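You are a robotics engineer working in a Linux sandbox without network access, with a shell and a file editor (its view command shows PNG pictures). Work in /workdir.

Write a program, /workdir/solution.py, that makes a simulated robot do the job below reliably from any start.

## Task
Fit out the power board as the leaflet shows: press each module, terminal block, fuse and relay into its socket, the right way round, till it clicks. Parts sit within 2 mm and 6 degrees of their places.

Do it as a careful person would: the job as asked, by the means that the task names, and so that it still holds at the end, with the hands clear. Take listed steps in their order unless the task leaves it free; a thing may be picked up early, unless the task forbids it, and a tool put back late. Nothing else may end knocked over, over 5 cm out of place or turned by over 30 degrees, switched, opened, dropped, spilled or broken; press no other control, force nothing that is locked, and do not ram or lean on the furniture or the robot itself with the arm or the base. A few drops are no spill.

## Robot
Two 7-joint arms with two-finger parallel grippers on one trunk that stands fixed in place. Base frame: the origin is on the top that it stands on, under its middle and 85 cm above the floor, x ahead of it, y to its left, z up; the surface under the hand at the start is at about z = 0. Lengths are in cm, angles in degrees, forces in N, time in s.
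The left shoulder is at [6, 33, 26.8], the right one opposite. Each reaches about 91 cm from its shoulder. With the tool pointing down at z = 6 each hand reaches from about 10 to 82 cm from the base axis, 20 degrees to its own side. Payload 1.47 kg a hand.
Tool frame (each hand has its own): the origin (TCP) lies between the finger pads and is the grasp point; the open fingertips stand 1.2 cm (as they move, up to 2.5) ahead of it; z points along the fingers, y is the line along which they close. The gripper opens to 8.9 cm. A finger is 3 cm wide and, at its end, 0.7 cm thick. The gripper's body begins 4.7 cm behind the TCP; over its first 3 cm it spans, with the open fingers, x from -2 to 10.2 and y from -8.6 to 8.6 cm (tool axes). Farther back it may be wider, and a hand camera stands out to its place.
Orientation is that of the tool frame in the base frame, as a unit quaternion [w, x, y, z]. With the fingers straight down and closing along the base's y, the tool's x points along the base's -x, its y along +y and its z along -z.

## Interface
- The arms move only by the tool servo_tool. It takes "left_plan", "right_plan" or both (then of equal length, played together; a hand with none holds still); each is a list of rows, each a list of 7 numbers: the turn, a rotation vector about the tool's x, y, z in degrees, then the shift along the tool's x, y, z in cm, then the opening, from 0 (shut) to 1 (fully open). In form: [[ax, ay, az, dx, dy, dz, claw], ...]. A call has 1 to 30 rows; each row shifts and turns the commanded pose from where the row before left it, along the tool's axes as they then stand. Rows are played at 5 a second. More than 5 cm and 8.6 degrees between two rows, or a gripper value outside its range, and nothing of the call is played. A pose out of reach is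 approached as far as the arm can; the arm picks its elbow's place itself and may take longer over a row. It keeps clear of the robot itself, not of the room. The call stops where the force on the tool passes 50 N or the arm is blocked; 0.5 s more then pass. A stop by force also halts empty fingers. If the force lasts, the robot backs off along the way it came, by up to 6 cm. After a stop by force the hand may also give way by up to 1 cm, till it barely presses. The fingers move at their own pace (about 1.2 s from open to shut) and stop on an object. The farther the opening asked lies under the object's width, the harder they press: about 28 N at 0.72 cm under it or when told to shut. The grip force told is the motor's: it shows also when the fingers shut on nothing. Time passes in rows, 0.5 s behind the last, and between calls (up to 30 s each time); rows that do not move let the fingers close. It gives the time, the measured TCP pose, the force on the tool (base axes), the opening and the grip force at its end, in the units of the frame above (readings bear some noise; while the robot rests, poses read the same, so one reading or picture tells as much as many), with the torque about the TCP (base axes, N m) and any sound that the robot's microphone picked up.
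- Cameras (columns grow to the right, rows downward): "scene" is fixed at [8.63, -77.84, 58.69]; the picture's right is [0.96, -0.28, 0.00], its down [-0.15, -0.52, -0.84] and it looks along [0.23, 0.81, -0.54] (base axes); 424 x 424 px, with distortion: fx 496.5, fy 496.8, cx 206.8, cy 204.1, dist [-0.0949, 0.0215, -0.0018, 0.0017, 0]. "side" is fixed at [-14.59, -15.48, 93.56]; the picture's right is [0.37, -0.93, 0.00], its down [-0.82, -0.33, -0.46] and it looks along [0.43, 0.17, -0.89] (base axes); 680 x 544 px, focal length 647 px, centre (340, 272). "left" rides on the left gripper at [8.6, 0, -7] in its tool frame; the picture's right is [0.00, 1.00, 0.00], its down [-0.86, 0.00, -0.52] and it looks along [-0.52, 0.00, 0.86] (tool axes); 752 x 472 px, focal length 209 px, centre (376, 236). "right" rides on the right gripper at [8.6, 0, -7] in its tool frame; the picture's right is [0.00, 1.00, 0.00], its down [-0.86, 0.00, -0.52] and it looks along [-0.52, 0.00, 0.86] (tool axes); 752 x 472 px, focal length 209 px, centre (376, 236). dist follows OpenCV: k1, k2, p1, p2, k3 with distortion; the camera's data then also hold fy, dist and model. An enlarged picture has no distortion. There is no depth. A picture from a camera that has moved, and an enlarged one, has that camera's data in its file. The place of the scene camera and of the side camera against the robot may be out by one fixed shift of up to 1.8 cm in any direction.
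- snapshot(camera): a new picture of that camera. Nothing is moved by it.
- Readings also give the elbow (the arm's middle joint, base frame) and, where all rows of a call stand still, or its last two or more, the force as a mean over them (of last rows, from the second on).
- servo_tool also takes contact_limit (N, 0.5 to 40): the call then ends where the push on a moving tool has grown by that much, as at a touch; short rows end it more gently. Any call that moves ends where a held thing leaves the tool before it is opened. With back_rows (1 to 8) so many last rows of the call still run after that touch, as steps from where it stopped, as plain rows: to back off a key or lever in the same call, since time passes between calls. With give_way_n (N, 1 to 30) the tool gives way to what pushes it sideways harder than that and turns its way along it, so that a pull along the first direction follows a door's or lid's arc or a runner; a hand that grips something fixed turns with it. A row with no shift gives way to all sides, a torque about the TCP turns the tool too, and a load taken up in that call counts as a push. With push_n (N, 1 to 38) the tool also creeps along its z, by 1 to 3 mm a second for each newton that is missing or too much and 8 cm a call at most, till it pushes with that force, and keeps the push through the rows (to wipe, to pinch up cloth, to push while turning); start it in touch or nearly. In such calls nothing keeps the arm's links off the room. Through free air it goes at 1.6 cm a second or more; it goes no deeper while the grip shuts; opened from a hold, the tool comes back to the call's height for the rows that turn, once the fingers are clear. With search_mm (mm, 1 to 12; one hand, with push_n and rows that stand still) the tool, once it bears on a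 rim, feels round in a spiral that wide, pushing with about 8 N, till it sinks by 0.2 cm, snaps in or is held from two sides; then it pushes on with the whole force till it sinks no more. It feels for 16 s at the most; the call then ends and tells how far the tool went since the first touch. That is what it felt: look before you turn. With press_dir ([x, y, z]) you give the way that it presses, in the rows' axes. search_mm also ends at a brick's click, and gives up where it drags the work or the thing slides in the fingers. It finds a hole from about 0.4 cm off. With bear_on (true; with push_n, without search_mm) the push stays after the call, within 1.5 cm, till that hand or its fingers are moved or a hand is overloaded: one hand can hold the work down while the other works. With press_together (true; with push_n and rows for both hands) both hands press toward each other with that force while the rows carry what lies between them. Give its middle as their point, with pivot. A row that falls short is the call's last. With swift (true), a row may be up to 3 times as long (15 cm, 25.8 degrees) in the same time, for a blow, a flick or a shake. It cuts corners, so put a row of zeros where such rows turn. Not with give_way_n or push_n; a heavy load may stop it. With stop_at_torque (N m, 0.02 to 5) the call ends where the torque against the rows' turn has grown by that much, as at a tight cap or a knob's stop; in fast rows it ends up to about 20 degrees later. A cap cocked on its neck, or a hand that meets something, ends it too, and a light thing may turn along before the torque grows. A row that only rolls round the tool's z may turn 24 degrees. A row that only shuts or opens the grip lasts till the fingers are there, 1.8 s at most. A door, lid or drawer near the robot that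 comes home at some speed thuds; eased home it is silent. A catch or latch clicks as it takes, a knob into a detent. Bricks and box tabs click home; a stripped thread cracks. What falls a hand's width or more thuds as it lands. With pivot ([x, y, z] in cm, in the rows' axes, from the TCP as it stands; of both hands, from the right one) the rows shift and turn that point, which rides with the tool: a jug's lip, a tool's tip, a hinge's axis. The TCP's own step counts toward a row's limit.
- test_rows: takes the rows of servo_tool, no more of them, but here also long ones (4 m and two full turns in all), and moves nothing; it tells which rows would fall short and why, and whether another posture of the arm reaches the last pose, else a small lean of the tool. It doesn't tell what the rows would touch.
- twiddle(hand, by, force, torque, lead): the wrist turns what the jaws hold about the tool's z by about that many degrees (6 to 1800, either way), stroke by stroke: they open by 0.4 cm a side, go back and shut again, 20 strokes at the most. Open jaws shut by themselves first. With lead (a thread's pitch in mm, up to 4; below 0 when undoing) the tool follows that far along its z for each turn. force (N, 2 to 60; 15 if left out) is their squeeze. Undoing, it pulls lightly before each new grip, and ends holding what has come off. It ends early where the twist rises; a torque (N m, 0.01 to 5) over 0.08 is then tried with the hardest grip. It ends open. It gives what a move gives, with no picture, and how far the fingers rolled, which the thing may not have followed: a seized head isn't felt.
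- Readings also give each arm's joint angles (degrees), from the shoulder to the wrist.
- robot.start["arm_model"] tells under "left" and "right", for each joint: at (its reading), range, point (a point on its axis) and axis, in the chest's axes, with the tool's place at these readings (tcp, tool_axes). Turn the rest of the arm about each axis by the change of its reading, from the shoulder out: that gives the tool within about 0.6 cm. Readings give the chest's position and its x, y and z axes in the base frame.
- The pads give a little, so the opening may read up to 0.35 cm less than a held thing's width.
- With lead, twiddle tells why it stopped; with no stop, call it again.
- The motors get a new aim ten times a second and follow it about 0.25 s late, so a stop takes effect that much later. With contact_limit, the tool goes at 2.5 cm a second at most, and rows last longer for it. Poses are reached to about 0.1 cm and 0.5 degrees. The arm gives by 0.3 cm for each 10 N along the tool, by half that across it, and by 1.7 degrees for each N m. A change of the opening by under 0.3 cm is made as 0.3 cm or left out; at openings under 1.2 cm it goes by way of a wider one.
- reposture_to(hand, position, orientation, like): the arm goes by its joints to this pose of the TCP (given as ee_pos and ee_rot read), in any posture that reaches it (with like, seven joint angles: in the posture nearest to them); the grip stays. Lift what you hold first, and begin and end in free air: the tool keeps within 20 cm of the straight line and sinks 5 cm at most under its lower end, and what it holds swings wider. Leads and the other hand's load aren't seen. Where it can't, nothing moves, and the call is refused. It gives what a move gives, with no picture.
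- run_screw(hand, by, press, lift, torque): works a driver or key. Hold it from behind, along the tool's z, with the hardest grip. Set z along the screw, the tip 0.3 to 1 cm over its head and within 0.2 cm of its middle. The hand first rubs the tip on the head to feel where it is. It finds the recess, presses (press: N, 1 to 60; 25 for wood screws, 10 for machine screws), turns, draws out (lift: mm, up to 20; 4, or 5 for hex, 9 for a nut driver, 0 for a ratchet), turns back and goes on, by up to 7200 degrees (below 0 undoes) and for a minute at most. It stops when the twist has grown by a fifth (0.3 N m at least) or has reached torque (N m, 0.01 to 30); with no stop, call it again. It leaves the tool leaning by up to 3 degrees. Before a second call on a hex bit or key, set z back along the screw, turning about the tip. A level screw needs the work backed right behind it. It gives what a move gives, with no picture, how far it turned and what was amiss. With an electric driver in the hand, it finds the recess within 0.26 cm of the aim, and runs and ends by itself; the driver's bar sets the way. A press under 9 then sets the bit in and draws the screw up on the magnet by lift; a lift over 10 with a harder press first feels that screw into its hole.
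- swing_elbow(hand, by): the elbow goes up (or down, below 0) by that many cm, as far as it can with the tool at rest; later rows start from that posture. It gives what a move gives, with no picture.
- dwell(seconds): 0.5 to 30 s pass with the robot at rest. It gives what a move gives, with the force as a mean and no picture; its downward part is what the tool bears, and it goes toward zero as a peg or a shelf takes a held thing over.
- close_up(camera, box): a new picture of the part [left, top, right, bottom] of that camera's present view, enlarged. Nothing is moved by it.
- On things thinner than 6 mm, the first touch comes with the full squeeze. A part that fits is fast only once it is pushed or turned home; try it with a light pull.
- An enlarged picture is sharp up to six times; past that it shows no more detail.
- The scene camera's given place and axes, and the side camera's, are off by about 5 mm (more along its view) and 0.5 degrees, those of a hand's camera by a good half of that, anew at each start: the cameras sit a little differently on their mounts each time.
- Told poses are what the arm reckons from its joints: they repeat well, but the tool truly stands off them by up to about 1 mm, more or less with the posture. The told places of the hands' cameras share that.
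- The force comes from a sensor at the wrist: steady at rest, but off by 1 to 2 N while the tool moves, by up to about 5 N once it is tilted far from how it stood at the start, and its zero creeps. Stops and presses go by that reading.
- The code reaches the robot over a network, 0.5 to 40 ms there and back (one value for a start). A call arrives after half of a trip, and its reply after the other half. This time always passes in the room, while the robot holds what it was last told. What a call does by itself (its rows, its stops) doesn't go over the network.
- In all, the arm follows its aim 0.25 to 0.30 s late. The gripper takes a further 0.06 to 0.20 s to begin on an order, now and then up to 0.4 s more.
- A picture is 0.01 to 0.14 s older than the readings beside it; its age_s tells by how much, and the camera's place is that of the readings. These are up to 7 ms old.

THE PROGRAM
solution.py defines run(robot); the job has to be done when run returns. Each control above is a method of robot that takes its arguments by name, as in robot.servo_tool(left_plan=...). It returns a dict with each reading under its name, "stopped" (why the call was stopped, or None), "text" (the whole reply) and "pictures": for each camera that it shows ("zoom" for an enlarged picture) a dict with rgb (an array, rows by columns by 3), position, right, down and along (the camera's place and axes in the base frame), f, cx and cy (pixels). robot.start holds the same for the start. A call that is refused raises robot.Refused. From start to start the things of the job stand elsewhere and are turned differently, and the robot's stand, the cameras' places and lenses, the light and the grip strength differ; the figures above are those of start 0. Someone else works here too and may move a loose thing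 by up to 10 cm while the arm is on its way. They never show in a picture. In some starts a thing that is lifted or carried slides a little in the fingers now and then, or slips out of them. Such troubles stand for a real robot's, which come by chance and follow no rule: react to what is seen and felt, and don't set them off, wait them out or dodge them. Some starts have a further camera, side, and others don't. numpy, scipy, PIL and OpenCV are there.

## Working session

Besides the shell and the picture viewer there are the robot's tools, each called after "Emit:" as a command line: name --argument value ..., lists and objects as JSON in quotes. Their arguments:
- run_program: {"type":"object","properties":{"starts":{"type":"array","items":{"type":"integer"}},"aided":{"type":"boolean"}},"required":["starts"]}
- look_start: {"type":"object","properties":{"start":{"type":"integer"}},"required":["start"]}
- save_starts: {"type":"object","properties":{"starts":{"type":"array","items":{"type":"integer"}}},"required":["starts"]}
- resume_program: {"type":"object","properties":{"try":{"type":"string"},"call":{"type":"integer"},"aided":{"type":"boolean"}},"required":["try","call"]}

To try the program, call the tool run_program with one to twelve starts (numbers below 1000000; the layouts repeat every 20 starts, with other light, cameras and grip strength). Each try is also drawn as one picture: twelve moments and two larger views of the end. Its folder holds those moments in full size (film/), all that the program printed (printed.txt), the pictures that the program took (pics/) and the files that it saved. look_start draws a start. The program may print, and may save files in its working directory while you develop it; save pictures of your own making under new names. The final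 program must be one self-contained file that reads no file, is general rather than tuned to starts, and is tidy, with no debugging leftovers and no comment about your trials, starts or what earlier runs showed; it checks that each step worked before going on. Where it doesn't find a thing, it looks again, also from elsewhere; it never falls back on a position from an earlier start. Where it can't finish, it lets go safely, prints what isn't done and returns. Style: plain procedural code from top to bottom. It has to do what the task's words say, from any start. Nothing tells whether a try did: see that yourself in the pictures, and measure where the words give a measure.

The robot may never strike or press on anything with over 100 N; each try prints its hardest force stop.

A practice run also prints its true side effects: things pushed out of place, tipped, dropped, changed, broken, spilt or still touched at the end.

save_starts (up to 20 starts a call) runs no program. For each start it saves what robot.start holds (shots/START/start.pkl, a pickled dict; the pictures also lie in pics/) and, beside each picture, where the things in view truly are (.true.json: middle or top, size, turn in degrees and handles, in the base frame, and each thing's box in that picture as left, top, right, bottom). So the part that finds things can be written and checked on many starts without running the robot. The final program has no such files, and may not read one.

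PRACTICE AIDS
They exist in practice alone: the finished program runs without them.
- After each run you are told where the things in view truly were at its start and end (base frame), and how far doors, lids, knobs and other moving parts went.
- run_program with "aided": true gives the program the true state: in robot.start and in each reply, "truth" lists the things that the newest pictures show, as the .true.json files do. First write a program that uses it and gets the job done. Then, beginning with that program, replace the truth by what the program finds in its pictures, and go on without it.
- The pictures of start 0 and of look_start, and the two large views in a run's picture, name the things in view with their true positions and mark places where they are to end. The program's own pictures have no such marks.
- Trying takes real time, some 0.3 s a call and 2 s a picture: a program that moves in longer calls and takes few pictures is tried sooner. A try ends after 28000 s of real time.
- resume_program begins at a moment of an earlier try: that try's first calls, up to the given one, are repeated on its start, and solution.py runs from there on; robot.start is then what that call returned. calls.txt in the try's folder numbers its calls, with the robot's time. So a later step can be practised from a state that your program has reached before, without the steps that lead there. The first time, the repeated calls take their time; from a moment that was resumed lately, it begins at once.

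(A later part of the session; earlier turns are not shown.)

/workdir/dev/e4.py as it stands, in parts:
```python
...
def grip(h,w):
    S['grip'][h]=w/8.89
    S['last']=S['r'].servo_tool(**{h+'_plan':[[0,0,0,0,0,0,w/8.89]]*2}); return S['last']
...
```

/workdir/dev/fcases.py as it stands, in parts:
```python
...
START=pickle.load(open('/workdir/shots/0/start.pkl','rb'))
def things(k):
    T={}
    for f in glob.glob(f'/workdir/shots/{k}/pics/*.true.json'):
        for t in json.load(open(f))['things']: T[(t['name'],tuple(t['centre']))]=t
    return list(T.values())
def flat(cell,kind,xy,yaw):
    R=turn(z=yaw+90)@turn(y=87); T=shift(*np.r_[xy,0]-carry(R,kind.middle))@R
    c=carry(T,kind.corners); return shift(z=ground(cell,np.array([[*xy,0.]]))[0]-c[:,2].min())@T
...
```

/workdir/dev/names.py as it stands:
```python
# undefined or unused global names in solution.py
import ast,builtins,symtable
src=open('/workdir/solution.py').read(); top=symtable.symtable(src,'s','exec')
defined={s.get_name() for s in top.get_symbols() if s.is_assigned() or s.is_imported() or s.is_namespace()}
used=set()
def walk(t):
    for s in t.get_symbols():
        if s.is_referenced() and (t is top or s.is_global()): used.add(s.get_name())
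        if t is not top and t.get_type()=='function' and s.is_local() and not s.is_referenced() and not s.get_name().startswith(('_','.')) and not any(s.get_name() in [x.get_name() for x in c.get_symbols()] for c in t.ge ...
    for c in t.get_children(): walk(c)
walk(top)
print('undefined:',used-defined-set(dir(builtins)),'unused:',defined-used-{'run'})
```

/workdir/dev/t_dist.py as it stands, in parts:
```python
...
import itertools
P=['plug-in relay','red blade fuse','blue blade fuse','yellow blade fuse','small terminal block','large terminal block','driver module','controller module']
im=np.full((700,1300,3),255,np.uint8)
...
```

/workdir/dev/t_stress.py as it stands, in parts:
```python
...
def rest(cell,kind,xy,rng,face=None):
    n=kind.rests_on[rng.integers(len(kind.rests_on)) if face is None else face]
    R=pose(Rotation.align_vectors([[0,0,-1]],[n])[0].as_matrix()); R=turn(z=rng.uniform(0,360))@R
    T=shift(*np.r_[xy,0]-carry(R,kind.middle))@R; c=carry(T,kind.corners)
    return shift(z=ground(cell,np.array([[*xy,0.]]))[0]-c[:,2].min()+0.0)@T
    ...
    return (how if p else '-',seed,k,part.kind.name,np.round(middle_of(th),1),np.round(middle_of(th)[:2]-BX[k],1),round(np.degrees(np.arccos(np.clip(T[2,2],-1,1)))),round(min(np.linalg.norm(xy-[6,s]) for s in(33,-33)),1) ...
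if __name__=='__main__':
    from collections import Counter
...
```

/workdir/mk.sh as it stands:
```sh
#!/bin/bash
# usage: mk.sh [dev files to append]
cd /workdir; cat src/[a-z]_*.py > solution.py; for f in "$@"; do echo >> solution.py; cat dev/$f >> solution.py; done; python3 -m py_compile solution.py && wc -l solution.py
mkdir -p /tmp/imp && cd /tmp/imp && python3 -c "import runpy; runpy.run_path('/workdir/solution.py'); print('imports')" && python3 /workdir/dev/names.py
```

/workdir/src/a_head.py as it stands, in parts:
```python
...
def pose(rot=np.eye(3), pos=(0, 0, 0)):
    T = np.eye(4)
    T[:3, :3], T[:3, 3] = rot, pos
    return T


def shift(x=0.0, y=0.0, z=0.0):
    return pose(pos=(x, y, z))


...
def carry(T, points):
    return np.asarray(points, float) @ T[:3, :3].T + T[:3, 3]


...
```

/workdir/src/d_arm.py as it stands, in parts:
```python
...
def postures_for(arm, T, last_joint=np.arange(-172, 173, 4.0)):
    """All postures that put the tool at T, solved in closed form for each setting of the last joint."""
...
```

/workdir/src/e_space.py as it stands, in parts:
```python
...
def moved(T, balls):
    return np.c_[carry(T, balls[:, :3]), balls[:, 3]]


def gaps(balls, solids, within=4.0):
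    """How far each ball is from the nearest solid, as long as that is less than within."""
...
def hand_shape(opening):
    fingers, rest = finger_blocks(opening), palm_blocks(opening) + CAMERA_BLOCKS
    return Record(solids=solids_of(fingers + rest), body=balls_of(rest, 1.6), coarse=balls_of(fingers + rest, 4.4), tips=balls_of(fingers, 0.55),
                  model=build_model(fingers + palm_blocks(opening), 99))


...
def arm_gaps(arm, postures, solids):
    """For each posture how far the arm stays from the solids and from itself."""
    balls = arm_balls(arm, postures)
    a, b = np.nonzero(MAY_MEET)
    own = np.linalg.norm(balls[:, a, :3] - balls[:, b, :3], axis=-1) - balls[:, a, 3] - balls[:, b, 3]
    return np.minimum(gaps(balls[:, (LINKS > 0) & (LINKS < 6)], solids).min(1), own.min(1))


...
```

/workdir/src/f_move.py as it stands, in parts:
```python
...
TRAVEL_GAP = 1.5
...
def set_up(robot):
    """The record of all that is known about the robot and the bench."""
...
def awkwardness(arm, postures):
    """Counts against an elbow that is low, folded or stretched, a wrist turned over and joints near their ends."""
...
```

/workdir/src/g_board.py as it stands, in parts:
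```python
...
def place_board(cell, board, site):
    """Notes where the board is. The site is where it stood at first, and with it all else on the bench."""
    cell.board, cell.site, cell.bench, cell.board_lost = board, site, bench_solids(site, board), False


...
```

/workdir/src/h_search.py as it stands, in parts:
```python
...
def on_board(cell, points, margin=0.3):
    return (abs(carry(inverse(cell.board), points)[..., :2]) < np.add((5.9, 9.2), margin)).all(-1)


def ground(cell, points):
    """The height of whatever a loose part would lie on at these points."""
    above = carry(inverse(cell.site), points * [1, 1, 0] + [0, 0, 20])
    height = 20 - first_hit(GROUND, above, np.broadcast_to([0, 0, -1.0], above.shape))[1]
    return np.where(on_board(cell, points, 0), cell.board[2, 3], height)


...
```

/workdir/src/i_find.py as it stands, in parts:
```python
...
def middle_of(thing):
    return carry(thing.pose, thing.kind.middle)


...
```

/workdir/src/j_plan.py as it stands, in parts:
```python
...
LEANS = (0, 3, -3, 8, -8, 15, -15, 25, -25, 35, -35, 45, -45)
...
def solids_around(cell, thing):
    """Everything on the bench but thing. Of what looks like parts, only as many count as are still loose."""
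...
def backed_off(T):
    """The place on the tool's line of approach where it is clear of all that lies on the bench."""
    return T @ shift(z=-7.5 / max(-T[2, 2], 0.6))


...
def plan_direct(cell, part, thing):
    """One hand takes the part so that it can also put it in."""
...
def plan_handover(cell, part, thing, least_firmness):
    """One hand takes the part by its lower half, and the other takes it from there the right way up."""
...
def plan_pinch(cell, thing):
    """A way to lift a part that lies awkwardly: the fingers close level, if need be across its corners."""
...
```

View /tmp/m.png

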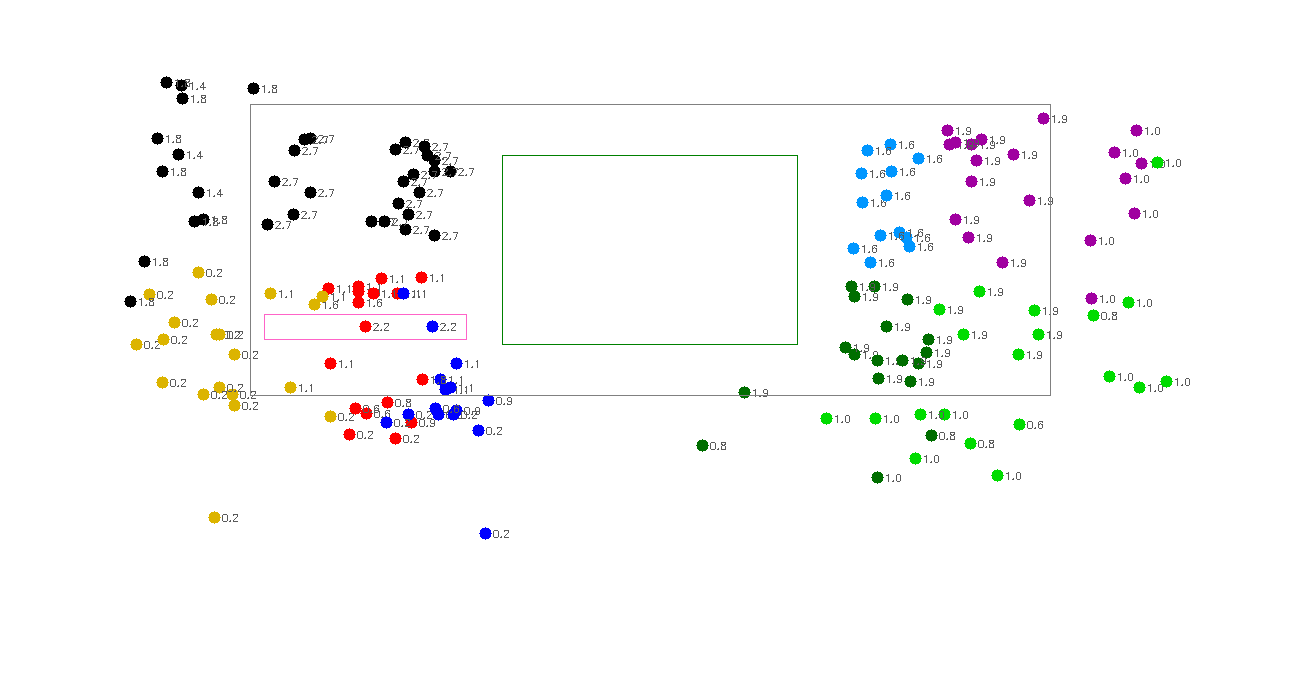

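```bash
cd /workdir/dev && cat > t_cross.py <<'E'
from t_stress import *
P={'plug-in relay':7,'red blade fuse':4,'blue blade fuse':5,'yellow blade fuse':6,'small terminal block':3,'large terminal block':2,'driver module':1,'controller module':0}
OFF={n:[np.array(t['centre'][:2])-BX[k] for k in range(20) for t in things(k) if t['name']==n] for n in P}
def one(seed):
    rng=np.random.default_rng(seed)
    name=list(P)[rng.choice(8,p=[.15,.15,.15,.3,.15,.04,.04,.02])]
    while True:
        b=np.array([rng.choice([22.8,27.8]),rng.choice([-13,-8,-3,2])]); cell=set_up(Record(start=START)); B=shift(*b,2.08); place_board(cell,B,B)
        i=P[name]; part=cell.parts[i]
        for p in cell.parts[:i]: p.fitted=True
        xy=b+OFF[name][rng.integers(len(OFF[name]))]+rng.normal(0,1.0,2)
        if 'fuse' in name: T=flat(cell,part.kind,xy,rng.uniform(0,360))
        else: T=rest(cell,part.kind,xy,rng)
        c=carry(T,part.kind.corners)
        if on_board(cell,np.r_[xy,0],0.3): continue
        pts=np.concatenate([c]+[(a+b_)[None]/2 for a in c for b_ in c])
        if gaps(np.c_[pts,np.zeros(len(pts))],np.concatenate([cell.bench,cell.stand])).min()>-0.02 and ground(cell,xy[None].repeat(1,0)@np.eye(2,3))[0]<1: break
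    th=Record(kind=part.kind,pose=T,score=12); cell.loose=[th]
    p=plan_direct(cell,part,th); how='D'
    if not p: p=plan_handover(cell,part,th,0.2); how='H'
    if not p: p=plan_pinch(cell,th); how='P'
    return (how if p else '-',seed,b,name,np.round(middle_of(th),1),np.round(middle_of(th)[:2]-b,1),round(np.degrees(np.arccos(np.clip(T[2,2],-1,1)))),round(min(np.linalg.norm(xy-[6,s]) for s in(33,-33)),1),p and round(p.grip.firmness,2))
if __name__=='__main__':
    from collections import Counter
    R=Pool(2).map(one,range(int(sys.argv[1])),1)
    print(sorted(Counter((r[3],r[0]) for r in R).items()))
    for r in R:
        if r[0]=='-': print(*r)
E
export OMP_NUM_THREADS=1 OPENBLAS_NUM_THREADS=1; time timeout 560 python3 t_cross.py 300
```

```text
[(('blue blade fuse', 'H'), 8), (('blue blade fuse', 'P'), 32), (('controller module', 'D'), 2), (('controller module', 'H'), 5), (('driver module', 'D'), 1), (('driver module', 'H'), 15), (('driver module', 'P'), 1), (('large terminal block', 'D'), 4), (('large terminal block', 'H'), 11), (('large terminal block', 'P'), 1), (('plug-in relay', 'D'), 14), (('plug-in relay', 'H'), 21), (('plug-in relay', 'P'), 1), (('red blade fuse', 'H'), 6), (('red blade fuse', 'P'), 26), (('small terminal block', '-'), 2), (('small terminal block', 'D'), 7), (('small terminal block', 'H'), 24), (('small terminal block', 'P'), 15), (('yellow blade fuse', '-'), 4), (('yellow blade fuse', 'H'), 32), (('yellow blade fuse', 'P'), 68)]
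- 99 [22.8  2. ] yellow blade fuse [14.  28.3  0.2] [-8.8 26.3] 87 9.3 None
- 100 [22.8 -3. ] small terminal block [ 12.4 -27.1   0.6] [-10.4 -24.1] 90 8.8 None
- 175 [22.8 -3. ] yellow blade fuse [13.4 27.4  0.2] [-9.4 30.4] 87 9.3 None
- 178 [ 22.8 -13. ] small terminal block [ 12.2 -26.7   0.8] [-10.6 -13.7] 90 8.9 None
- 192 [22.8 -3. ] yellow blade fuse [15.4 30.8  0.2] [-7.4 33.8] 87 9.6 None
- 257 [22.8  2. ] yellow blade fuse [16.4 28.5  0.2] [-6.4 26.5] 87 11.3 None
real	7m20.806s
user	14m27.446s
sys	0m4.386s
```

```bash
cd /workdir/dev && python3 - <<'E'
s=open('t_cross.py').read()
s=s.replace("def one(seed):","def case(seed):").replace("    p=plan_direct(cell,part,th); how='D'","    return cell,part,th,b,name,xy,T\ndef one(seed):\n    cell,part,th,b,name,xy,T=case(seed)\n    p=plan_direct(cell,part,th); how='D'")
open('t_cross.py','w').write(s)
E
cat > t_why.py <<'E'
from t_cross import *
import lib
from collections import Counter
def why(cell, arm, T, opening, solids):
    shape, limits = hand_shape(round(opening, 1)), np.concatenate([solids, cell.stand, arm.other.at_rest])
    room = min(gaps(moved(T @ shift(z=-back), shape.body), limits).min() for back in (0, 4, 8))
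    berth = min(gaps(moved(T, shape.tips), cell.berth).min(), gaps(moved(T, shape.body), cell.berth).min() - 0.4)
    if room < 0.4: return 'room'
    if berth < -0.15: return 'berth'
    if gaps(moved(T, shape.tips), cell.stand).min() < 0.3: return 'stand'
    postures = postures_for(arm, T)
    if not len(postures): return 'noik'
    a=awkwardness(arm, postures); clearance = arm_gaps(arm, postures, limits)
    if not (clearance>TRAVEL_GAP).any(): return 'clear'
    if a[clearance>TRAVEL_GAP].min()>9: return 'awk%d'%(a[clearance>TRAVEL_GAP].min()//3*3)
    if not len(postures_for(arm, backed_off(T))): return 'back'
    return 'ok'
def job(seed):
    cell,part,th,b,name,xy,T=case(seed); out=[]
    for leans in (LEANS,(50,-50,55,-55,60,-60)):
        C=Counter(); keep=lib.pickups; lib.LEANS=leans
        def spy(cell,thing,grips,count):
            solids=solids_around(cell,thing)
            for g in grips[::2]:
                T=thing.pose@g.pose
                for arm in cell.arms: C[arm.name[0]+':'+why(cell,arm,T,g.opening,solids)]+=1
            C['n']=len(grips); return []
        lib.pickups=spy; lib.plan_pinch(cell,th); lib.pickups=keep; out.append(dict(sorted(C.items())))
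    return seed,name,np.round(middle_of(th),1),out
if __name__=='__main__':
    for r in Pool(2).map(job,[99,100,175,178,192,257],1): print(*r[:3],'\n  ',r[3][0],'\n  ',r[3][1])
E
export OMP_NUM_THREADS=1 OPENBLAS_NUM_THREADS=1; time timeout 560 python3 t_why.py
```

```text
99 yellow blade fuse [14.  28.3  0.2] 
   {'n': 0} 
   {'n': 0}
100 small terminal block [ 12.4 -27.1   0.6] 
   {'n': 0} 
   {'n': 0}
175 yellow blade fuse [13.4 27.4  0.2] 
   {'l:room': 33, 'n': 66, 'r:room': 33} 
   {'n': 0}
178 small terminal block [ 12.2 -26.7   0.8] 
   {'n': 0} 
   {'n': 0}
192 yellow blade fuse [15.4 30.8  0.2] 
   {'l:room': 13, 'n': 26, 'r:room': 13} 
   {'n': 0}
257 yellow blade fuse [16.4 28.5  0.2] 
   {'l:berth': 9, 'l:room': 1, 'n': 20, 'r:berth': 9, 'r:room': 1} 
   {'n': 0}
real	0m8.988s
user	0m14.966s
sys	0m1.219s
```

```bash
cd /workdir && ./mk.sh >/dev/null; awk '{n=length($0); if(n>120)a++; if(n>130)b++; if(n>140)c++; if(n>150)d++} END{print a,b,c,d}' solution.py; awk 'length($0)>140{print FILENAME":"FNR": "length($0)}' src/*.py | tr '\n' ' '; python3 - <<'E'
import ast
t=ast.parse(open('/workdir/solution.py').read())
print([ (n.name,n.end_lineno-n.lineno+1) for n in t.body if isinstance(n,ast.FunctionDef) and not ast.get_docstring(n)])
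E
which black autopep8 yapf flake8 pyflakes pycodestyle
```

```text
118 56 22 1
src/d_arm.py:67: 141 src/e_space.py:74: 144 src/e_space.py:96: 145 src/e_space.py:138: 146 src/e_space.py:147: 153 src/f_move.py:18: 141 src/f_move.py:180: 141 src/f_move.py:224: 147 src/h_search.py:98: 141 src/h_search.py:112: 144 src/h_search.py:159: 142 src/h_search.py:246: 150 src/h_search.py:253: 144 src/h_search.py:255: 150 src/i_find.py:21: 144 src/i_find.py:37: 143 src/i_find.py:78: 148 src/j_plan.py:73: 143 src/j_plan.py:162: 141 src/k_handle.py:139: 148 src/l_fit.py:13: 146 src/l_fit.py:87: 141 [('pose', 4), ('shift', 2), ('turn', 2), ('inverse', 2), ('carry', 2), ('turn_vector', 2), ('unit', 2), ('about', 2), ('board_blocks', 16), ('pin_rows', 6), ('controller_blocks', 4), ('driver_blocks', 4), ('terminal_blocks', 9), ('fuse_blocks', 7), ('relay_blocks', 5), ('rays', 3), ('sample', 3), ('fit_pose', 4), ('about_y', 3), ('about_z', 3), ('arctan', 2), ('tool_at', 3), ('placed', 3), ('as_solids', 2), ('moved', 2), ('finger_blocks', 7), ('palm_blocks', 8), ('hand_shape', 4), ('arm_balls', 5), ('reading', 2), ('tool', 2), ('note_loss', 3), ('move', 4), ('settle', 2), ('fixed_solids', 2), ('travel_balls', 2), ('effort', 3), ('parked', 2), ('fitted_covers', 2), ('rough_scores', 11), ('shown_rows', 3), ('on_board', 2), ('alike', 3), ('distinct', 6), ('middle_of', 2), ('bench_view', 4), ('wanted', 2), ('close_to', 2), ('cost_of_fitting', 2), ('held', 2), ('grasp', 6), ('pick_up', 10), ('release', 3), ('open_and_leave', 3), ('run', 20)]which: no black in (/usr/local/sbin:/usr/local/bin:/usr/sbin:/usr/bin:/sbin:/bin)
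which: no autopep8 in (/usr/local/sbin:/usr/local/bin:/usr/sbin:/usr/bin:/sbin:/bin)
which: no yapf in (/usr/local/sbin:/usr/local/bin:/usr/sbin:/usr/bin:/sbin:/bin)
which: no flake8 in (/usr/local/sbin:/usr/local/bin:/usr/sbin:/usr/bin:/sbin:/bin)
which: no pyflakes in (/usr/local/sbin:/usr/local/bin:/usr/sbin:/usr/bin:/sbin:/bin)
which: no pycodestyle in (/usr/local/sbin:/usr/local/bin:/usr/sbin:/usr/bin:/sbin:/bin)
```

```bash
cd /workdir && ./mk.sh devlog.py devrun.py | grep -v "unused local"; cat > chk.py <<'E'
"""usage: chk.py RUNPREFIX : compares true end poses (last truth in the text report is not saved, so uses printed setbacks only)"""
E
rm chk.py; ls runs/025_start95; cat runs/025_start95/printed.txt | head; ls runs/025_start95/film
```

```text
2125 solution.py
imports
undefined: set() unused: {'fuse_blocks', 'edge_colour', 'terminal_blocks', 'inner'}
calls.txt
dev.txt
film
film.png
log.pkl
pics
printed.txt
solution.py
Setback with the large terminal block: the large terminal block is no longer where it was
Setback with the yellow blade fuse: the fingers met something on their way to the yellow blade fuse
Setback with the yellow blade fuse: the yellow blade fuse did not stay between the fingers
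Setback with the yellow blade fuse: the yellow blade fuse did not stay between the fingers
All parts are in their sockets.
t 947.6 calls 720
00_0s.png
01_37s.png
02_74s.png
03_113s.png
04_161s.png
05_223s.png
06_314s.png
07_434s.png
08_597s.png
09_700s.png
10_818s.png
11_948s.png
```

Emit:
run_program --starts '[100,101,102,103,104,105,106,107,108,109,110,113]' --aided true

```text
start 100: the program ran to its end; ended at 842 s after 653 calls; force stops 0; side effects: none; picture: runs/026_start100/film.png
truly, at the start (base frame, cm): plug-in relay middle [30.0, 19.3, 2.7], turned 167.0 degrees; plug-in relay middle [31.4, 11.4, 2.7], turned 0.0 degrees; red blade fuse middle [17.0, 11.9, 0.9], turned -111.0 degrees; blue blade fuse middle [19.7, 10.1, 1.1], turned 24.0 degrees; yellow blade fuse middle [24.4, 18.0, 1.6], turned -95.0 degrees; small terminal block middle [19.9, -31.7, 1.0], turned -151.0 degrees; large terminal block middle [21.3, -15.8, 1.9], turned 164.0 degrees; driver module middle [33.2, -33.7, 1.0], turned -137.0 degrees; controller module middle [33.5, -19.8, 1.6], turned 83.0 degrees; angle bracket middle [62.9, -9.2, 21.3], turned -108.0 degrees; fifth-lowest-row seventh-from-left drawer middle [66.9, -14.9, 26.2], slid to 0.0 (shut 0.0, open 11.8); fifth-lowest-row far-right drawer middle [66.4, -20.9, 26.2], slid to 0.4 (shut 0.0, open 11.8); breadboard middle [61.9, -3.0, 21.8], turned -90.0 degrees; fifth-lowest-row far-left drawer middle [66.9, 20.8, 26.2], slid to 0.0 (shut 0.0, open 11.8); fifth-lowest-row second-from-left drawer middle [66.9, 14.9, 26.2], slid to 0.0 (shut 0.0, open 11.8); fifth-lowest-row sixth-from-left drawer middle [66.9, -9.0, 26.2], slid to 0.0 (shut 0.0, open 11.8)
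truly, at the end (base frame, cm): plug-in relay middle [31.3, 3.6, 4.1], turned -90.0 degrees; plug-in relay middle [31.3, -1.4, 4.1], turned -90.0 degrees; red blade fuse middle [27.1, 3.9, 3.3], turned 90.0 degrees; blue blade fuse middle [27.1, 0.8, 3.3], turned -90.0 degrees; yellow blade fuse middle [27.1, -2.4, 3.3], turned -90.0 degrees; small terminal block middle [23.5, 2.6, 3.2], turned -90.0 degrees; large terminal block middle [23.5, -4.2, 3.2], turned -90.0 degrees; driver module middle [31.1, -6.0, 3.3], turned -90.0 degrees; controller module middle [29.3, -10.2, 3.0], turned -90.0 degrees; servo horn middle [29.9, 42.8, 7.1], turned to -0.0 degrees (shut -92.0, open 92.0); practice board middle [27.0, 54.0, 0.8], turned -86.0 degrees; servo angle dial middle [24.1, 43.8, 3.9], turned to -0.0 degrees (shut -90.0, open 90.0); three-way terminal block middle [32.8, 56.5, 0.7], turned -62.0 degrees; jumper wire middle [27.0, 62.9, 0.2], turned -15.0 degrees; jumper wire middle [22.9, 60.1, 0.2], turned -55.0 degrees; jumper wire middle [20.6, 47.8, 0.2], turned 50.0 degrees
truly, parts that move: fifth-lowest-row seventh-from-left drawer slides from 0 (shut) to 118 (open) mm: 0 at the start, 0 to 0 on the way, 0 at the end; fifth-lowest-row far-right drawer slides from 0 (shut) to 118 (open) mm: 4 at the start, 4 to 4 on the way, 4 at the end; fifth-lowest-row far-left drawer slides from 0 (shut) to 118 (open) mm: 0 at the start, 0 to 0 on the way, 0 at the end; fifth-lowest-row second-from-left drawer slides from 0 (shut) to 118 (open) mm: 0 at the start, 0 to 0 on the way, 0 at the end; fifth-lowest-row sixth-from-left drawer slides from 0 (shut) to 118 (open) mm: 0 at the start, 0 to 0 on the way, 0 at the end; terminals drawer slides from 0 (shut) to 118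 (open) mm: 0 at the start, 0 to 0 on the way, 0 at the end; fourth-lowest-row seventh-from-left drawer slides from 0 (shut) to 118 (open) mm: 0 at the start, 0 to 0 on the way, 0 at the end; fourth-lowest-row far-right drawer slides from 0 (shut) to 118 (open) mm: 0 at the start, 0 to 0 on the way, 0 at the end
Setback with the yellow blade fuse: the fingers met something on their way to the yellow blade fuse
Setback with the plug-in relay: the plug-in relay is no longer where it was
All parts are in their sockets.
t 841.5 calls 653

start 101: the program ran to its end; ended at 1275 s after 925 calls; force stops 0; side effects: none; picture: runs/026_start101/film.png
truly, at the start (base frame, cm): plug-in relay middle [29.6, 14.4, 2.7], turned -161.0 degrees; plug-in relay middle [32.7, 9.5, 2.7], turned -103.0 degrees; red blade fuse middle [25.4, 17.1, 1.1], turned -14.0 degrees; blue blade fuse middle [23.0, 10.6, 2.2], turned -90.0 degrees; yellow blade fuse middle [25.0, 28.3, 0.2], turned 28.0 degrees; small terminal block middle [16.9, -26.1, 0.6], turned 30.0 degrees; large terminal block middle [24.9, -15.8, 1.9], turned -17.0 degrees; driver module middle [34.4, -23.1, 1.9], turned 19.0 degrees; controller module middle [28.0, -19.2, 1.6], turned -87.0 degrees; power board leaflet middle [48.1, -0.7, 13.3], turned -90.0 degrees; fifth-lowest-row seventh-from-left drawer middle [66.9, -14.9, 26.2], slid to 0.0 (shut 0.0, open 11.8); fifth-lowest-row sixth-from-left drawer middle [66.9, -9.0, 26.2], slid to 0.0 (shut 0.0, open 11.8); fourth-lowest-row seventh-from-left drawer middle [66.9, -14.9, 21.7], slid to 0.0 (shut 0.0, open 11.8); breadboard middle [65.0, -17.9, 34.5], turned -96.0 degrees; nuts drawer middle [66.9, -14.9, 30.7], slid to 0.0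 (shut 0.0, open 11.8); fourth-lowest-row sixth-from-left drawer middle [66.9, -9.0, 21.7], slid to 0.0 (shut 0.0, open 11.8)
truly, at the end (base frame, cm): plug-in relay middle [31.3, -1.4, 4.1], turned -90.0 degrees; plug-in relay middle [31.3, 3.6, 4.1], turned -90.0 degrees; red blade fuse middle [29.7, 6.1, 1.5], turned 3.0 degrees; blue blade fuse middle [27.1, 0.8, 3.3], turned -90.0 degrees; yellow blade fuse middle [27.1, -2.4, 3.3], turned 90.0 degrees; small terminal block middle [23.5, 2.6, 3.2], turned -90.0 degrees; large terminal block middle [23.5, -4.2, 3.2], turned -90.0 degrees; driver module middle [31.1, -6.0, 3.3], turned -90.0 degrees; controller module middle [29.3, -10.2, 3.0], turned -90.0 degrees; servo horn middle [29.9, 42.8, 7.1], turned to -0.0 degrees (shut -92.0, open 92.0); practice board middle [27.0, 54.0, 0.8], turned -86.0 degrees; three-way terminal block middle [32.8, 56.5, 0.7], turned -62.0 degrees; servo angle dial middle [24.1, 43.8, 3.9], turned to -0.0 degrees (shut -90.0, open 90.0); jumper wire middle [27.0, 62.9, 0.2], turned -15.0 degrees; jumper wire middle [22.9, 60.1, 0.2], turned -55.0 degrees; alcohol dispenser middle [25.0, 75.0, 4.4], turned -90.0 degrees
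truly, parts that move: fifth-lowest-row seventh-from-left drawer slides from 0 (shut) to 118 (open) mm: 0 at the start, 0 to 0 on the way, 0 at the end; fifth-lowest-row sixth-from-left drawer slides from 0 (shut) to 118 (open) mm: 0 at the start, 0 to 0 on the way, 0 at the end; fourth-lowest-row seventh-from-left drawer slides from 0 (shut) to 118 (open) mm: 0 at the start, 0 to 0 on the way, 0 at the end; nuts drawer slides from 0 (shut) to 118 (open) mm: 0 at the start, 0 to 0 on the way, 0 at the end; fourth-lowest-row sixth-from-left drawer slides from 0 (shut) to 118 (open) mm: 0 at the start, 0 to 0 on the way, 0 at the end; bolts drawer slides from 0 (shut) to 118 (open) mm: 0 at the start, 0 to 0 on the way, 0 at the end; proto drawer slides from 0 (shut) to 118 (open) mm: 0 at the start, 0 to 0 on the way, 0 at the end; fifth-lowest-row far-right drawer slides from 0 (shut) to 118 (open) mm: 4 at the start, 4 to 4 on the way, 4 at the end
Setback with the small terminal block: the left hand did not get where it was sent: stopped in row 3 (left hand): the held thing left the tool; the commanded pose is now the measured one
Setback with the red blade fuse: the right arm was stopped on its way: stopped (right hand): the held thing left the tool; the commanded pose is now the measured one
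The red blade fuse is not to be found.
The red blade fuse is not to be found.
Not done: red blade fuse
t 1275.2 calls 925

start 102: the program ran to its end; ended at 1291 s after 945 calls; force stops 0; side effects: none; picture: runs/026_start102/film.png
truly, at the start (base frame, cm): plug-in relay middle [27.1, 18.6, 1.8], turned 125.0 degrees; plug-in relay middle [30.7, 2.7, 2.7], turned -57.0 degrees; red blade fuse middle [23.0, 4.8, 2.2], turned -90.0 degrees; blue blade fuse middle [17.5, 0.2, 0.2], turned 154.0 degrees; yellow blade fuse middle [18.8, 13.1, 0.2], turned -171.0 degrees; small terminal block middle [17.3, -27.1, 1.0], turned 107.0 degrees; large terminal block middle [23.0, -27.8, 1.9], turned -85.0 degrees; driver module middle [33.4, -33.4, 1.9], turned -175.0 degrees; controller module middle [31.2, -27.8, 1.6], turned -96.0 degrees; micro servo middle [62.4, 10.9, 21.1], turned -55.0 degrees; micro servo middle [65.8, 10.8, 21.1], turned -98.0 degrees; fifth-lowest-row far-left drawer middle [66.9, 10.8, 26.2], slid to 0.0 (shut 0.0, open 11.8); relays drawer middle [66.9, 10.8, 30.7], slid to 0.0 (shut 0.0, open 11.8); fourth-lowest-row far-left drawer middle [66.9, 10.8, 21.7], slid to 0.0 (shut 0.0, open 11.8); fifth-lowest-row second-from-left drawer middle [66.9, 4.9, 26.2], slid to 0.0 (shut 0.0, open 11.8); terminals drawer middle [66.9, 4.9, 30.7], slid to 0.0 (shut 0.0, open 11.8)
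truly, at the end (base frame, cm): plug-in relay middle [31.3, -11.4, 4.1], turned -90.0 degrees; plug-in relay middle [31.3, -6.4, 4.1], turned -90.0 degrees; red blade fuse middle [27.1, -6.0, 3.2], turned -90.0 degrees; blue blade fuse middle [27.1, -9.2, 3.3], turned -90.0 degrees; yellow blade fuse middle [27.1, -12.3, 3.3], turned -90.0 degrees; small terminal block middle [23.5, -7.4, 3.2], turned -90.0 degrees; large terminal block middle [23.5, -14.2, 3.2], turned -90.0 degrees; driver module middle [31.1, -16.0, 3.3], turned -90.0 degrees; controller module middle [29.3, -20.2, 3.0], turned -90.0 degrees; jumper wire middle [26.9, 52.9, 0.2], turned -15.0 degrees; jumper wire middle [22.9, 50.1, 0.2], turned -55.0 degrees; practice board middle [27.0, 44.0, 0.8], turned -86.0 degrees; three-way terminal block middle [32.8, 46.5, 0.7], turned -62.0 degrees; servo horn middle [29.9, 32.8, 7.1], turned to -0.0 degrees (shut -92.0, open 92.0); servo angle dial middle [24.1, 33.8, 3.9], turned to -0.0 degrees (shut -90.0, open 90.0); jumper wire middle [20.6, 37.8, 0.2], turned 50.0 degrees
truly, parts that move: fifth-lowest-row far-left drawer slides from 0 (shut) to 118 (open) mm: 0 at the start, 0 to 0 on the way, 0 at the end; relays drawer slides from 0 (shut) to 118 (open) mm: 0 at the start, 0 to 0 on the way, 0 at the end; fourth-lowest-row far-left drawer slides from 0 (shut) to 118 (open) mm: 0 at the start, 0 to 0 on the way, 0 at the end; fifth-lowest-row second-from-left drawer slides from 0 (shut) to 118 (open) mm: 0 at the start, 0 to 0 on the way, 0 at the end; terminals drawer slides from 0 (shut) to 118 (open) mm: 0 at the start, 0 to 0 on the way, 0 at the end; boards drawer slides from 0 (shut) to 118 (open) mm: 0 at the start, 0 to 0 on the way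, 0 at the end; proto drawer slides from 0 (shut) to 118 (open) mm: 0 at the start, 0 to 0 on the way, 0 at the end; nuts drawer slides from 0 (shut) to 118 (open) mm: 0 at the start, 0 to 0 on the way, 0 at the end
Setback with the blue blade fuse: the fingers met something on their way to the blue blade fuse
Setback with the blue blade fuse: the blue blade fuse did not come up: stopped in row 2 (right hand): the held thing left the tool; the commanded pose is now the measured one
Setback with the blue blade fuse: the blue blade fuse did not come up: stopped in row 3 (left hand): the held thing left the tool; the commanded pose is now the measured one
Setback with the blue blade fuse: the blue blade fuse did not stay between the fingers
Setback with the blue blade fuse: the fingers met something on their way to the blue blade fuse
Setback with the blue blade fuse: the blue blade fuse did not come up: stopped in row 3 (right hand): the held thing left the tool; the commanded pose is now the measured one
Setback with the blue blade fuse: the blue blade fuse did not stay between the fingers
Setback with the blue blade fuse: the blue blade fuse did not stay between the fingers
Setback with the blue blade fuse: the blue blade fuse did not stay between the fingers
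Setback with the yellow blade fuse: the right arm was stopped on its way: stopped (right hand): the held thing left the tool; the commanded pose is now the measured one
All parts are in their sockets.
t 1290.6 calls 945

start 103: the program ran to its end; ended at 1009 s after 777 calls; force stops 0; side effects: none; picture: runs/026_start103/film.png
truly, at the start (base frame, cm): plug-in relay middle [29.8, 18.2, 2.7], turned 108.0 degrees; plug-in relay middle [27.7, 10.5, 2.7], turned -175.0 degrees; red blade fuse middle [20.1, 12.8, 1.1], turned 61.0 degrees; blue blade fuse middle [5.1, 7.3, 0.2], turned -39.0 degrees; yellow blade fuse middle [17.5, 24.1, 0.2], turned -91.0 degrees; small terminal block middle [9.8, -19.6, 1.0], turned 26.0 degrees; large terminal block middle [20.5, -17.0, 1.9], turned 155.0 degrees; driver module middle [27.3, -32.7, 1.0], turned 5.0 degrees; controller module middle [26.2, -17.8, 1.6], turned -96.0 degrees; relays drawer middle [61.9, 20.9, 30.7], slid to 0.0 (shut 0.0, open 11.8); fifth-lowest-row far-left drawer middle [61.9, 20.9, 26.2], slid to 0.0 (shut 0.0, open 11.8); small capacitor middle [62.0, 20.9, 26.1], turned -90.0 degrees; micro servo middle [60.8, 20.8, 21.1], turned -98.0 degrees; boards drawer middle [61.8, 17.9, 35.0], slid to 0.0 (shut 0.0, open 11.8); fourth-lowest-row far-left drawer middle [61.9, 20.9, 21.7], slid to 0.0 (shut 0.0, open 11.8); terminals drawer middle [61.9, 14.9, 30.7], slid to 0.0 (shut 0.0, open 11.8)
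truly, at the end (base frame, cm): plug-in relay middle [26.3, -1.4, 4.1], turned -90.0 degrees; plug-in relay middle [26.2, 3.6, 4.1], turned -90.0 degrees; red blade fuse middle [22.0, 4.0, 3.3], turned -90.0 degrees; blue blade fuse middle [22.0, 0.8, 3.2], turned -90.0 degrees; yellow blade fuse middle [22.0, -2.4, 3.2], turned 90.0 degrees; small terminal block middle [18.4, 2.6, 3.2], turned -90.0 degrees; large terminal block middle [18.5, -4.2, 3.2], turned -90.0 degrees; driver module middle [26.1, -6.0, 3.3], turned -90.0 degrees; controller module middle [24.3, -10.2, 3.0], turned -90.0 degrees; servo horn middle [24.9, 42.8, 7.1], turned to -0.0 degrees (shut -92.0, open 92.0); three-way terminal block middle [27.8, 56.5, 0.7], turned -62.0 degrees; practice board middle [22.0, 54.0, 0.8], turned -86.0 degrees; servo angle dial middle [19.1, 43.8, 3.9], turned to -0.0 degrees (shut -90.0, open 90.0); jumper wire middle [21.9, 62.9, 0.2], turned -15.0 degrees; battery pack middle [24.1, 36.2, 4.6], turned -90.0 degrees; servo tester switch middle [18.7, 39.4, 3.2], turned to -12.0 degrees (shut -12.0, open 12.0)
truly, parts that move: relays drawer slides from 0 (shut) to 118 (open) mm: 0 at the start, 0 to 0 on the way, 0 at the end; fifth-lowest-row far-left drawer slides from 0 (shut) to 118 (open) mm: 0 at the start, 0 to 0 on the way, 0 at the end; boards drawer slides from 0 (shut) to 118 (open) mm: 0 at the start, 0 to 0 on the way, 0 at the end; fourth-lowest-row far-left drawer slides from 0 (shut) to 118 (open) mm: 0 at the start, 0 to 0 on the way, 0 at the end; terminals drawer slides from 0 (shut) to 118 (open) mm: 0 at the start, 0 to 0 on the way, 0 at the end; nuts drawer slides from 0 (shut) to 118 (open) mm: 0 at the start, 0 to 0 on the way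, 0 at the end; bolts drawer slides from 0 (shut) to 118 (open) mm: 0 at the start, 0 to 0 on the way, 0 at the end; fifth-lowest-row seventh-from-left drawer slides from 0 (shut) to 118 (open) mm: 0 at the start, 0 to 0 on the way, 0 at the end
Setback with the blue blade fuse: the right arm finds no way to the part
Setback with the blue blade fuse: the right arm was stopped on its way: stopped (right hand): the held thing left the tool; the commanded pose is now the measured one
All parts are in their sockets.
t 1009.0 calls 777

start 104: the program ran to its end; ended at 877 s after 704 calls; force stops 0; side effects: none; picture: runs/026_start104/film.png
truly, at the start (base frame, cm): plug-in relay middle [28.8, 26.5, 1.4], turned -143.0 degrees; plug-in relay middle [26.4, 11.4, 2.7], turned 0.0 degrees; red blade fuse middle [20.5, 15.2, 1.1], turned -16.0 degrees; blue blade fuse middle [11.5, 7.7, 0.2], turned 38.0 degrees; yellow blade fuse middle [14.2, 23.9, 0.2], turned -118.0 degrees; small terminal block middle [12.3, -14.0, 1.0], turned 140.0 degrees; large terminal block middle [18.0, -17.8, 1.9], turned -85.0 degrees; driver module middle [30.3, -21.6, 1.9], turned -154.0 degrees; controller module middle [26.2, -17.8, 1.6], turned -96.0 degrees; fifth-lowest-row far-left drawer middle [61.9, 20.8, 26.2], slid to 0.0 (shut 0.0, open 11.8); fourth-lowest-row far-left drawer middle [61.9, 20.8, 21.7], slid to 0.0 (shut 0.0, open 11.8); relays drawer middle [61.9, 20.8, 30.7], slid to 0.0 (shut 0.0, open 11.8); breadboard middle [56.9, -3.0, 21.8], turned -90.0 degrees; battery holder middle [59.6, 19.5, 15.4], turned -88.0 degrees; long relay middle [57.9, 14.9, 26.3], turned -82.0 degrees; power board leaflet middle [42.8, -3.0, 13.3],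 turned -90.0 degrees
truly, at the end (base frame, cm): plug-in relay middle [26.3, -1.5, 4.1], turned -90.0 degrees; plug-in relay middle [26.3, 3.5, 4.1], turned -90.0 degrees; red blade fuse middle [22.1, 3.9, 3.3], turned 90.0 degrees; blue blade fuse middle [22.1, 0.7, 3.3], turned -90.0 degrees; yellow blade fuse middle [22.1, -2.5, 3.3], turned 90.0 degrees; small terminal block middle [18.5, 2.5, 3.2], turned -90.0 degrees; large terminal block middle [18.5, -4.3, 3.2], turned -90.0 degrees; driver module middle [26.1, -6.1, 3.3], turned -90.0 degrees; controller module middle [24.3, -10.3, 3.0], turned -90.0 degrees; alcohol dispenser dish middle [20.0, 75.0, 10.0], slid to -0.0 (shut 0.0, open 0.7); servo horn middle [24.9, 42.8, 7.1], turned to -0.0 degrees (shut -92.0, open 92.0); three-way terminal block middle [27.8, 56.5, 0.7], turned -62.0 degrees; practice board middle [22.0, 54.0, 0.8], turned -86.0 degrees; jumper wire middle [22.0, 62.9, 0.2], turned -15.0 degrees; servo angle dial middle [19.1, 43.8, 3.9], turned to -0.0 degrees (shut -90.0, open 90.0); alcohol dispenser middle [20.0, 75.0, 4.4], turned -90.0 degrees
truly, parts that move: fifth-lowest-row far-left drawer slides from 0 (shut) to 118 (open) mm: 0 at the start, 0 to 0 on the way, 0 at the end; fourth-lowest-row far-left drawer slides from 0 (shut) to 118 (open) mm: 0 at the start, 0 to 0 on the way, 0 at the end; relays drawer slides from 0 (shut) to 118 (open) mm: 0 at the start, 0 to 0 on the way, 0 at the end; boards drawer slides from 0 (shut) to 118 (open) mm: 0 at the start, 0 to 0 on the way, 0 at the end; fifth-lowest-row sixth-from-left drawer slides from 0 (shut) to 118 (open) mm: 0 at the start, 0 to 0 on the way, 0 at the end; fifth-lowest-row seventh-from-left drawer slides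 from 0 (shut) to 118 (open) mm: 0 at the start, 0 to 0 on the way, 0 at the end; fifth-lowest-row fifth-from-left drawer slides from 0 (shut) to 118 (open) mm: 0 at the start, 0 to 0 on the way, 0 at the end; fourth-lowest-row sixth-from-left drawer slides from 0 (shut) to 118 (open) mm: 0 at the start, 0 to 0 on the way, 0 at the end
All parts are in their sockets.
t 876.9 calls 704

start 105: the program ran to its end; ended at 713 s after 574 calls; force stops 0; side effects: none; picture: runs/026_start105/film.png
truly, at the start (base frame, cm): plug-in relay middle [32.7, 32.5, 1.8], turned 126.0 degrees; plug-in relay middle [31.4, 16.4, 2.7], turned 0.0 degrees; red blade fuse middle [23.0, 19.8, 2.2], turned -90.0 degrees; blue blade fuse middle [23.0, 15.6, 2.2], turned -90.0 degrees; yellow blade fuse middle [25.1, 25.8, 1.1], turned -166.0 degrees; small terminal block middle [22.5, -17.6, 1.9], turned 13.0 degrees; large terminal block middle [18.9, -3.9, 1.9], turned -39.0 degrees; driver module middle [30.9, -21.7, 1.9], turned -102.0 degrees; controller module middle [31.2, -12.8, 1.6], turned -96.0 degrees; breadboard middle [61.9, 2.0, 21.8], turned -90.0 degrees; batteries drawer middle [66.8, -1.0, 35.0], slid to 0.0 (shut 0.0, open 11.8); servos drawer middle [66.9, 2.0, 30.7], slid to 0.0 (shut 0.0, open 11.8); bolts drawer middle [66.9, -3.9, 30.7], slid to 0.0 (shut 0.0, open 11.8); fifth-lowest-row fifth-from-left drawer middle [66.9, 2.0, 26.2], slid to 0.0 (shut 0.0, open 11.8); thick tied wire coil middle [62.1, -10.2, 21.9], turned -60.0 degrees; fifth-lowest-row sixth-from-left drawer middle [66.9, -3.9, 26.2], slid to 0.0 (shut 0.0, open 11.8)
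truly, at the end (base frame, cm): plug-in relay middle [31.3, 3.6, 4.1], turned -90.0 degrees; plug-in relay middle [31.3, 8.6, 4.1], turned -90.0 degrees; red blade fuse middle [27.1, 9.0, 3.2], turned -90.0 degrees; blue blade fuse middle [27.1, 5.8, 3.2], turned -90.0 degrees; yellow blade fuse middle [27.1, 2.6, 3.3], turned -90.0 degrees; small terminal block middle [23.5, 7.6, 3.2], turned -90.0 degrees; large terminal block middle [23.5, 0.8, 3.2], turned -90.0 degrees; driver module middle [31.1, -1.0, 3.3], turned -90.0 degrees; controller module middle [29.3, -5.2, 3.0], turned -90.0 degrees; servo horn middle [29.9, 47.8, 7.1], turned to -0.0 degrees (shut -92.0, open 92.0); servo angle dial middle [24.1, 48.8, 3.9], turned to -0.0 degrees (shut -90.0, open 90.0); practice board middle [27.0, 59.0, 0.8], turned -86.0 degrees; three-way terminal block middle [32.8, 61.5, 0.7], turned -62.0 degrees; servo tester switch middle [23.7, 44.4, 3.2], turned to -12.0 degrees (shut -12.0, open 12.0); battery pack middle [29.1, 41.2, 4.6], turned -90.0 degrees; servo tester middle [26.5, 45.0, 3.5], turned -90.0 degrees
truly, parts that move: batteries drawer slides from 0 (shut) to 118 (open) mm: 0 at the start, 0 to 0 on the way, 0 at the end; servos drawer slides from 0 (shut) to 118 (open) mm: 0 at the start, 0 to 0 on the way, 0 at the end; bolts drawer slides from 0 (shut) to 118 (open) mm: 0 at the start, 0 to 0 on the way, 0 at the end; fifth-lowest-row fifth-from-left drawer slides from 0 (shut) to 118 (open) mm: 0 at the start, 0 to 0 on the way, 0 at the end; fifth-lowest-row sixth-from-left drawer slides from 0 (shut) to 118 (open) mm: 0 at the start, 0 to 0 on the way, 0 at the end; servo horn turns from -92 (shut) to 92 (open) degrees: -0 at the start, -0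 to -0 on the way, -0 at the end; servo angle dial turns from -90 (shut) to 90 (open) degrees: -0 at the start, -0 to -0 on the way, -0 at the end; fifth-lowest-row far-right drawer slides from 0 (shut) to 118 (open) mm: 4 at the start, 4 to 4 on the way, 4 at the end
All parts are in their sockets.
t 713.4 calls 574

start 106: the program ran to its end; ended at 727 s after 587 calls; force stops 0; side effects: none; picture: runs/026_start106/film.png
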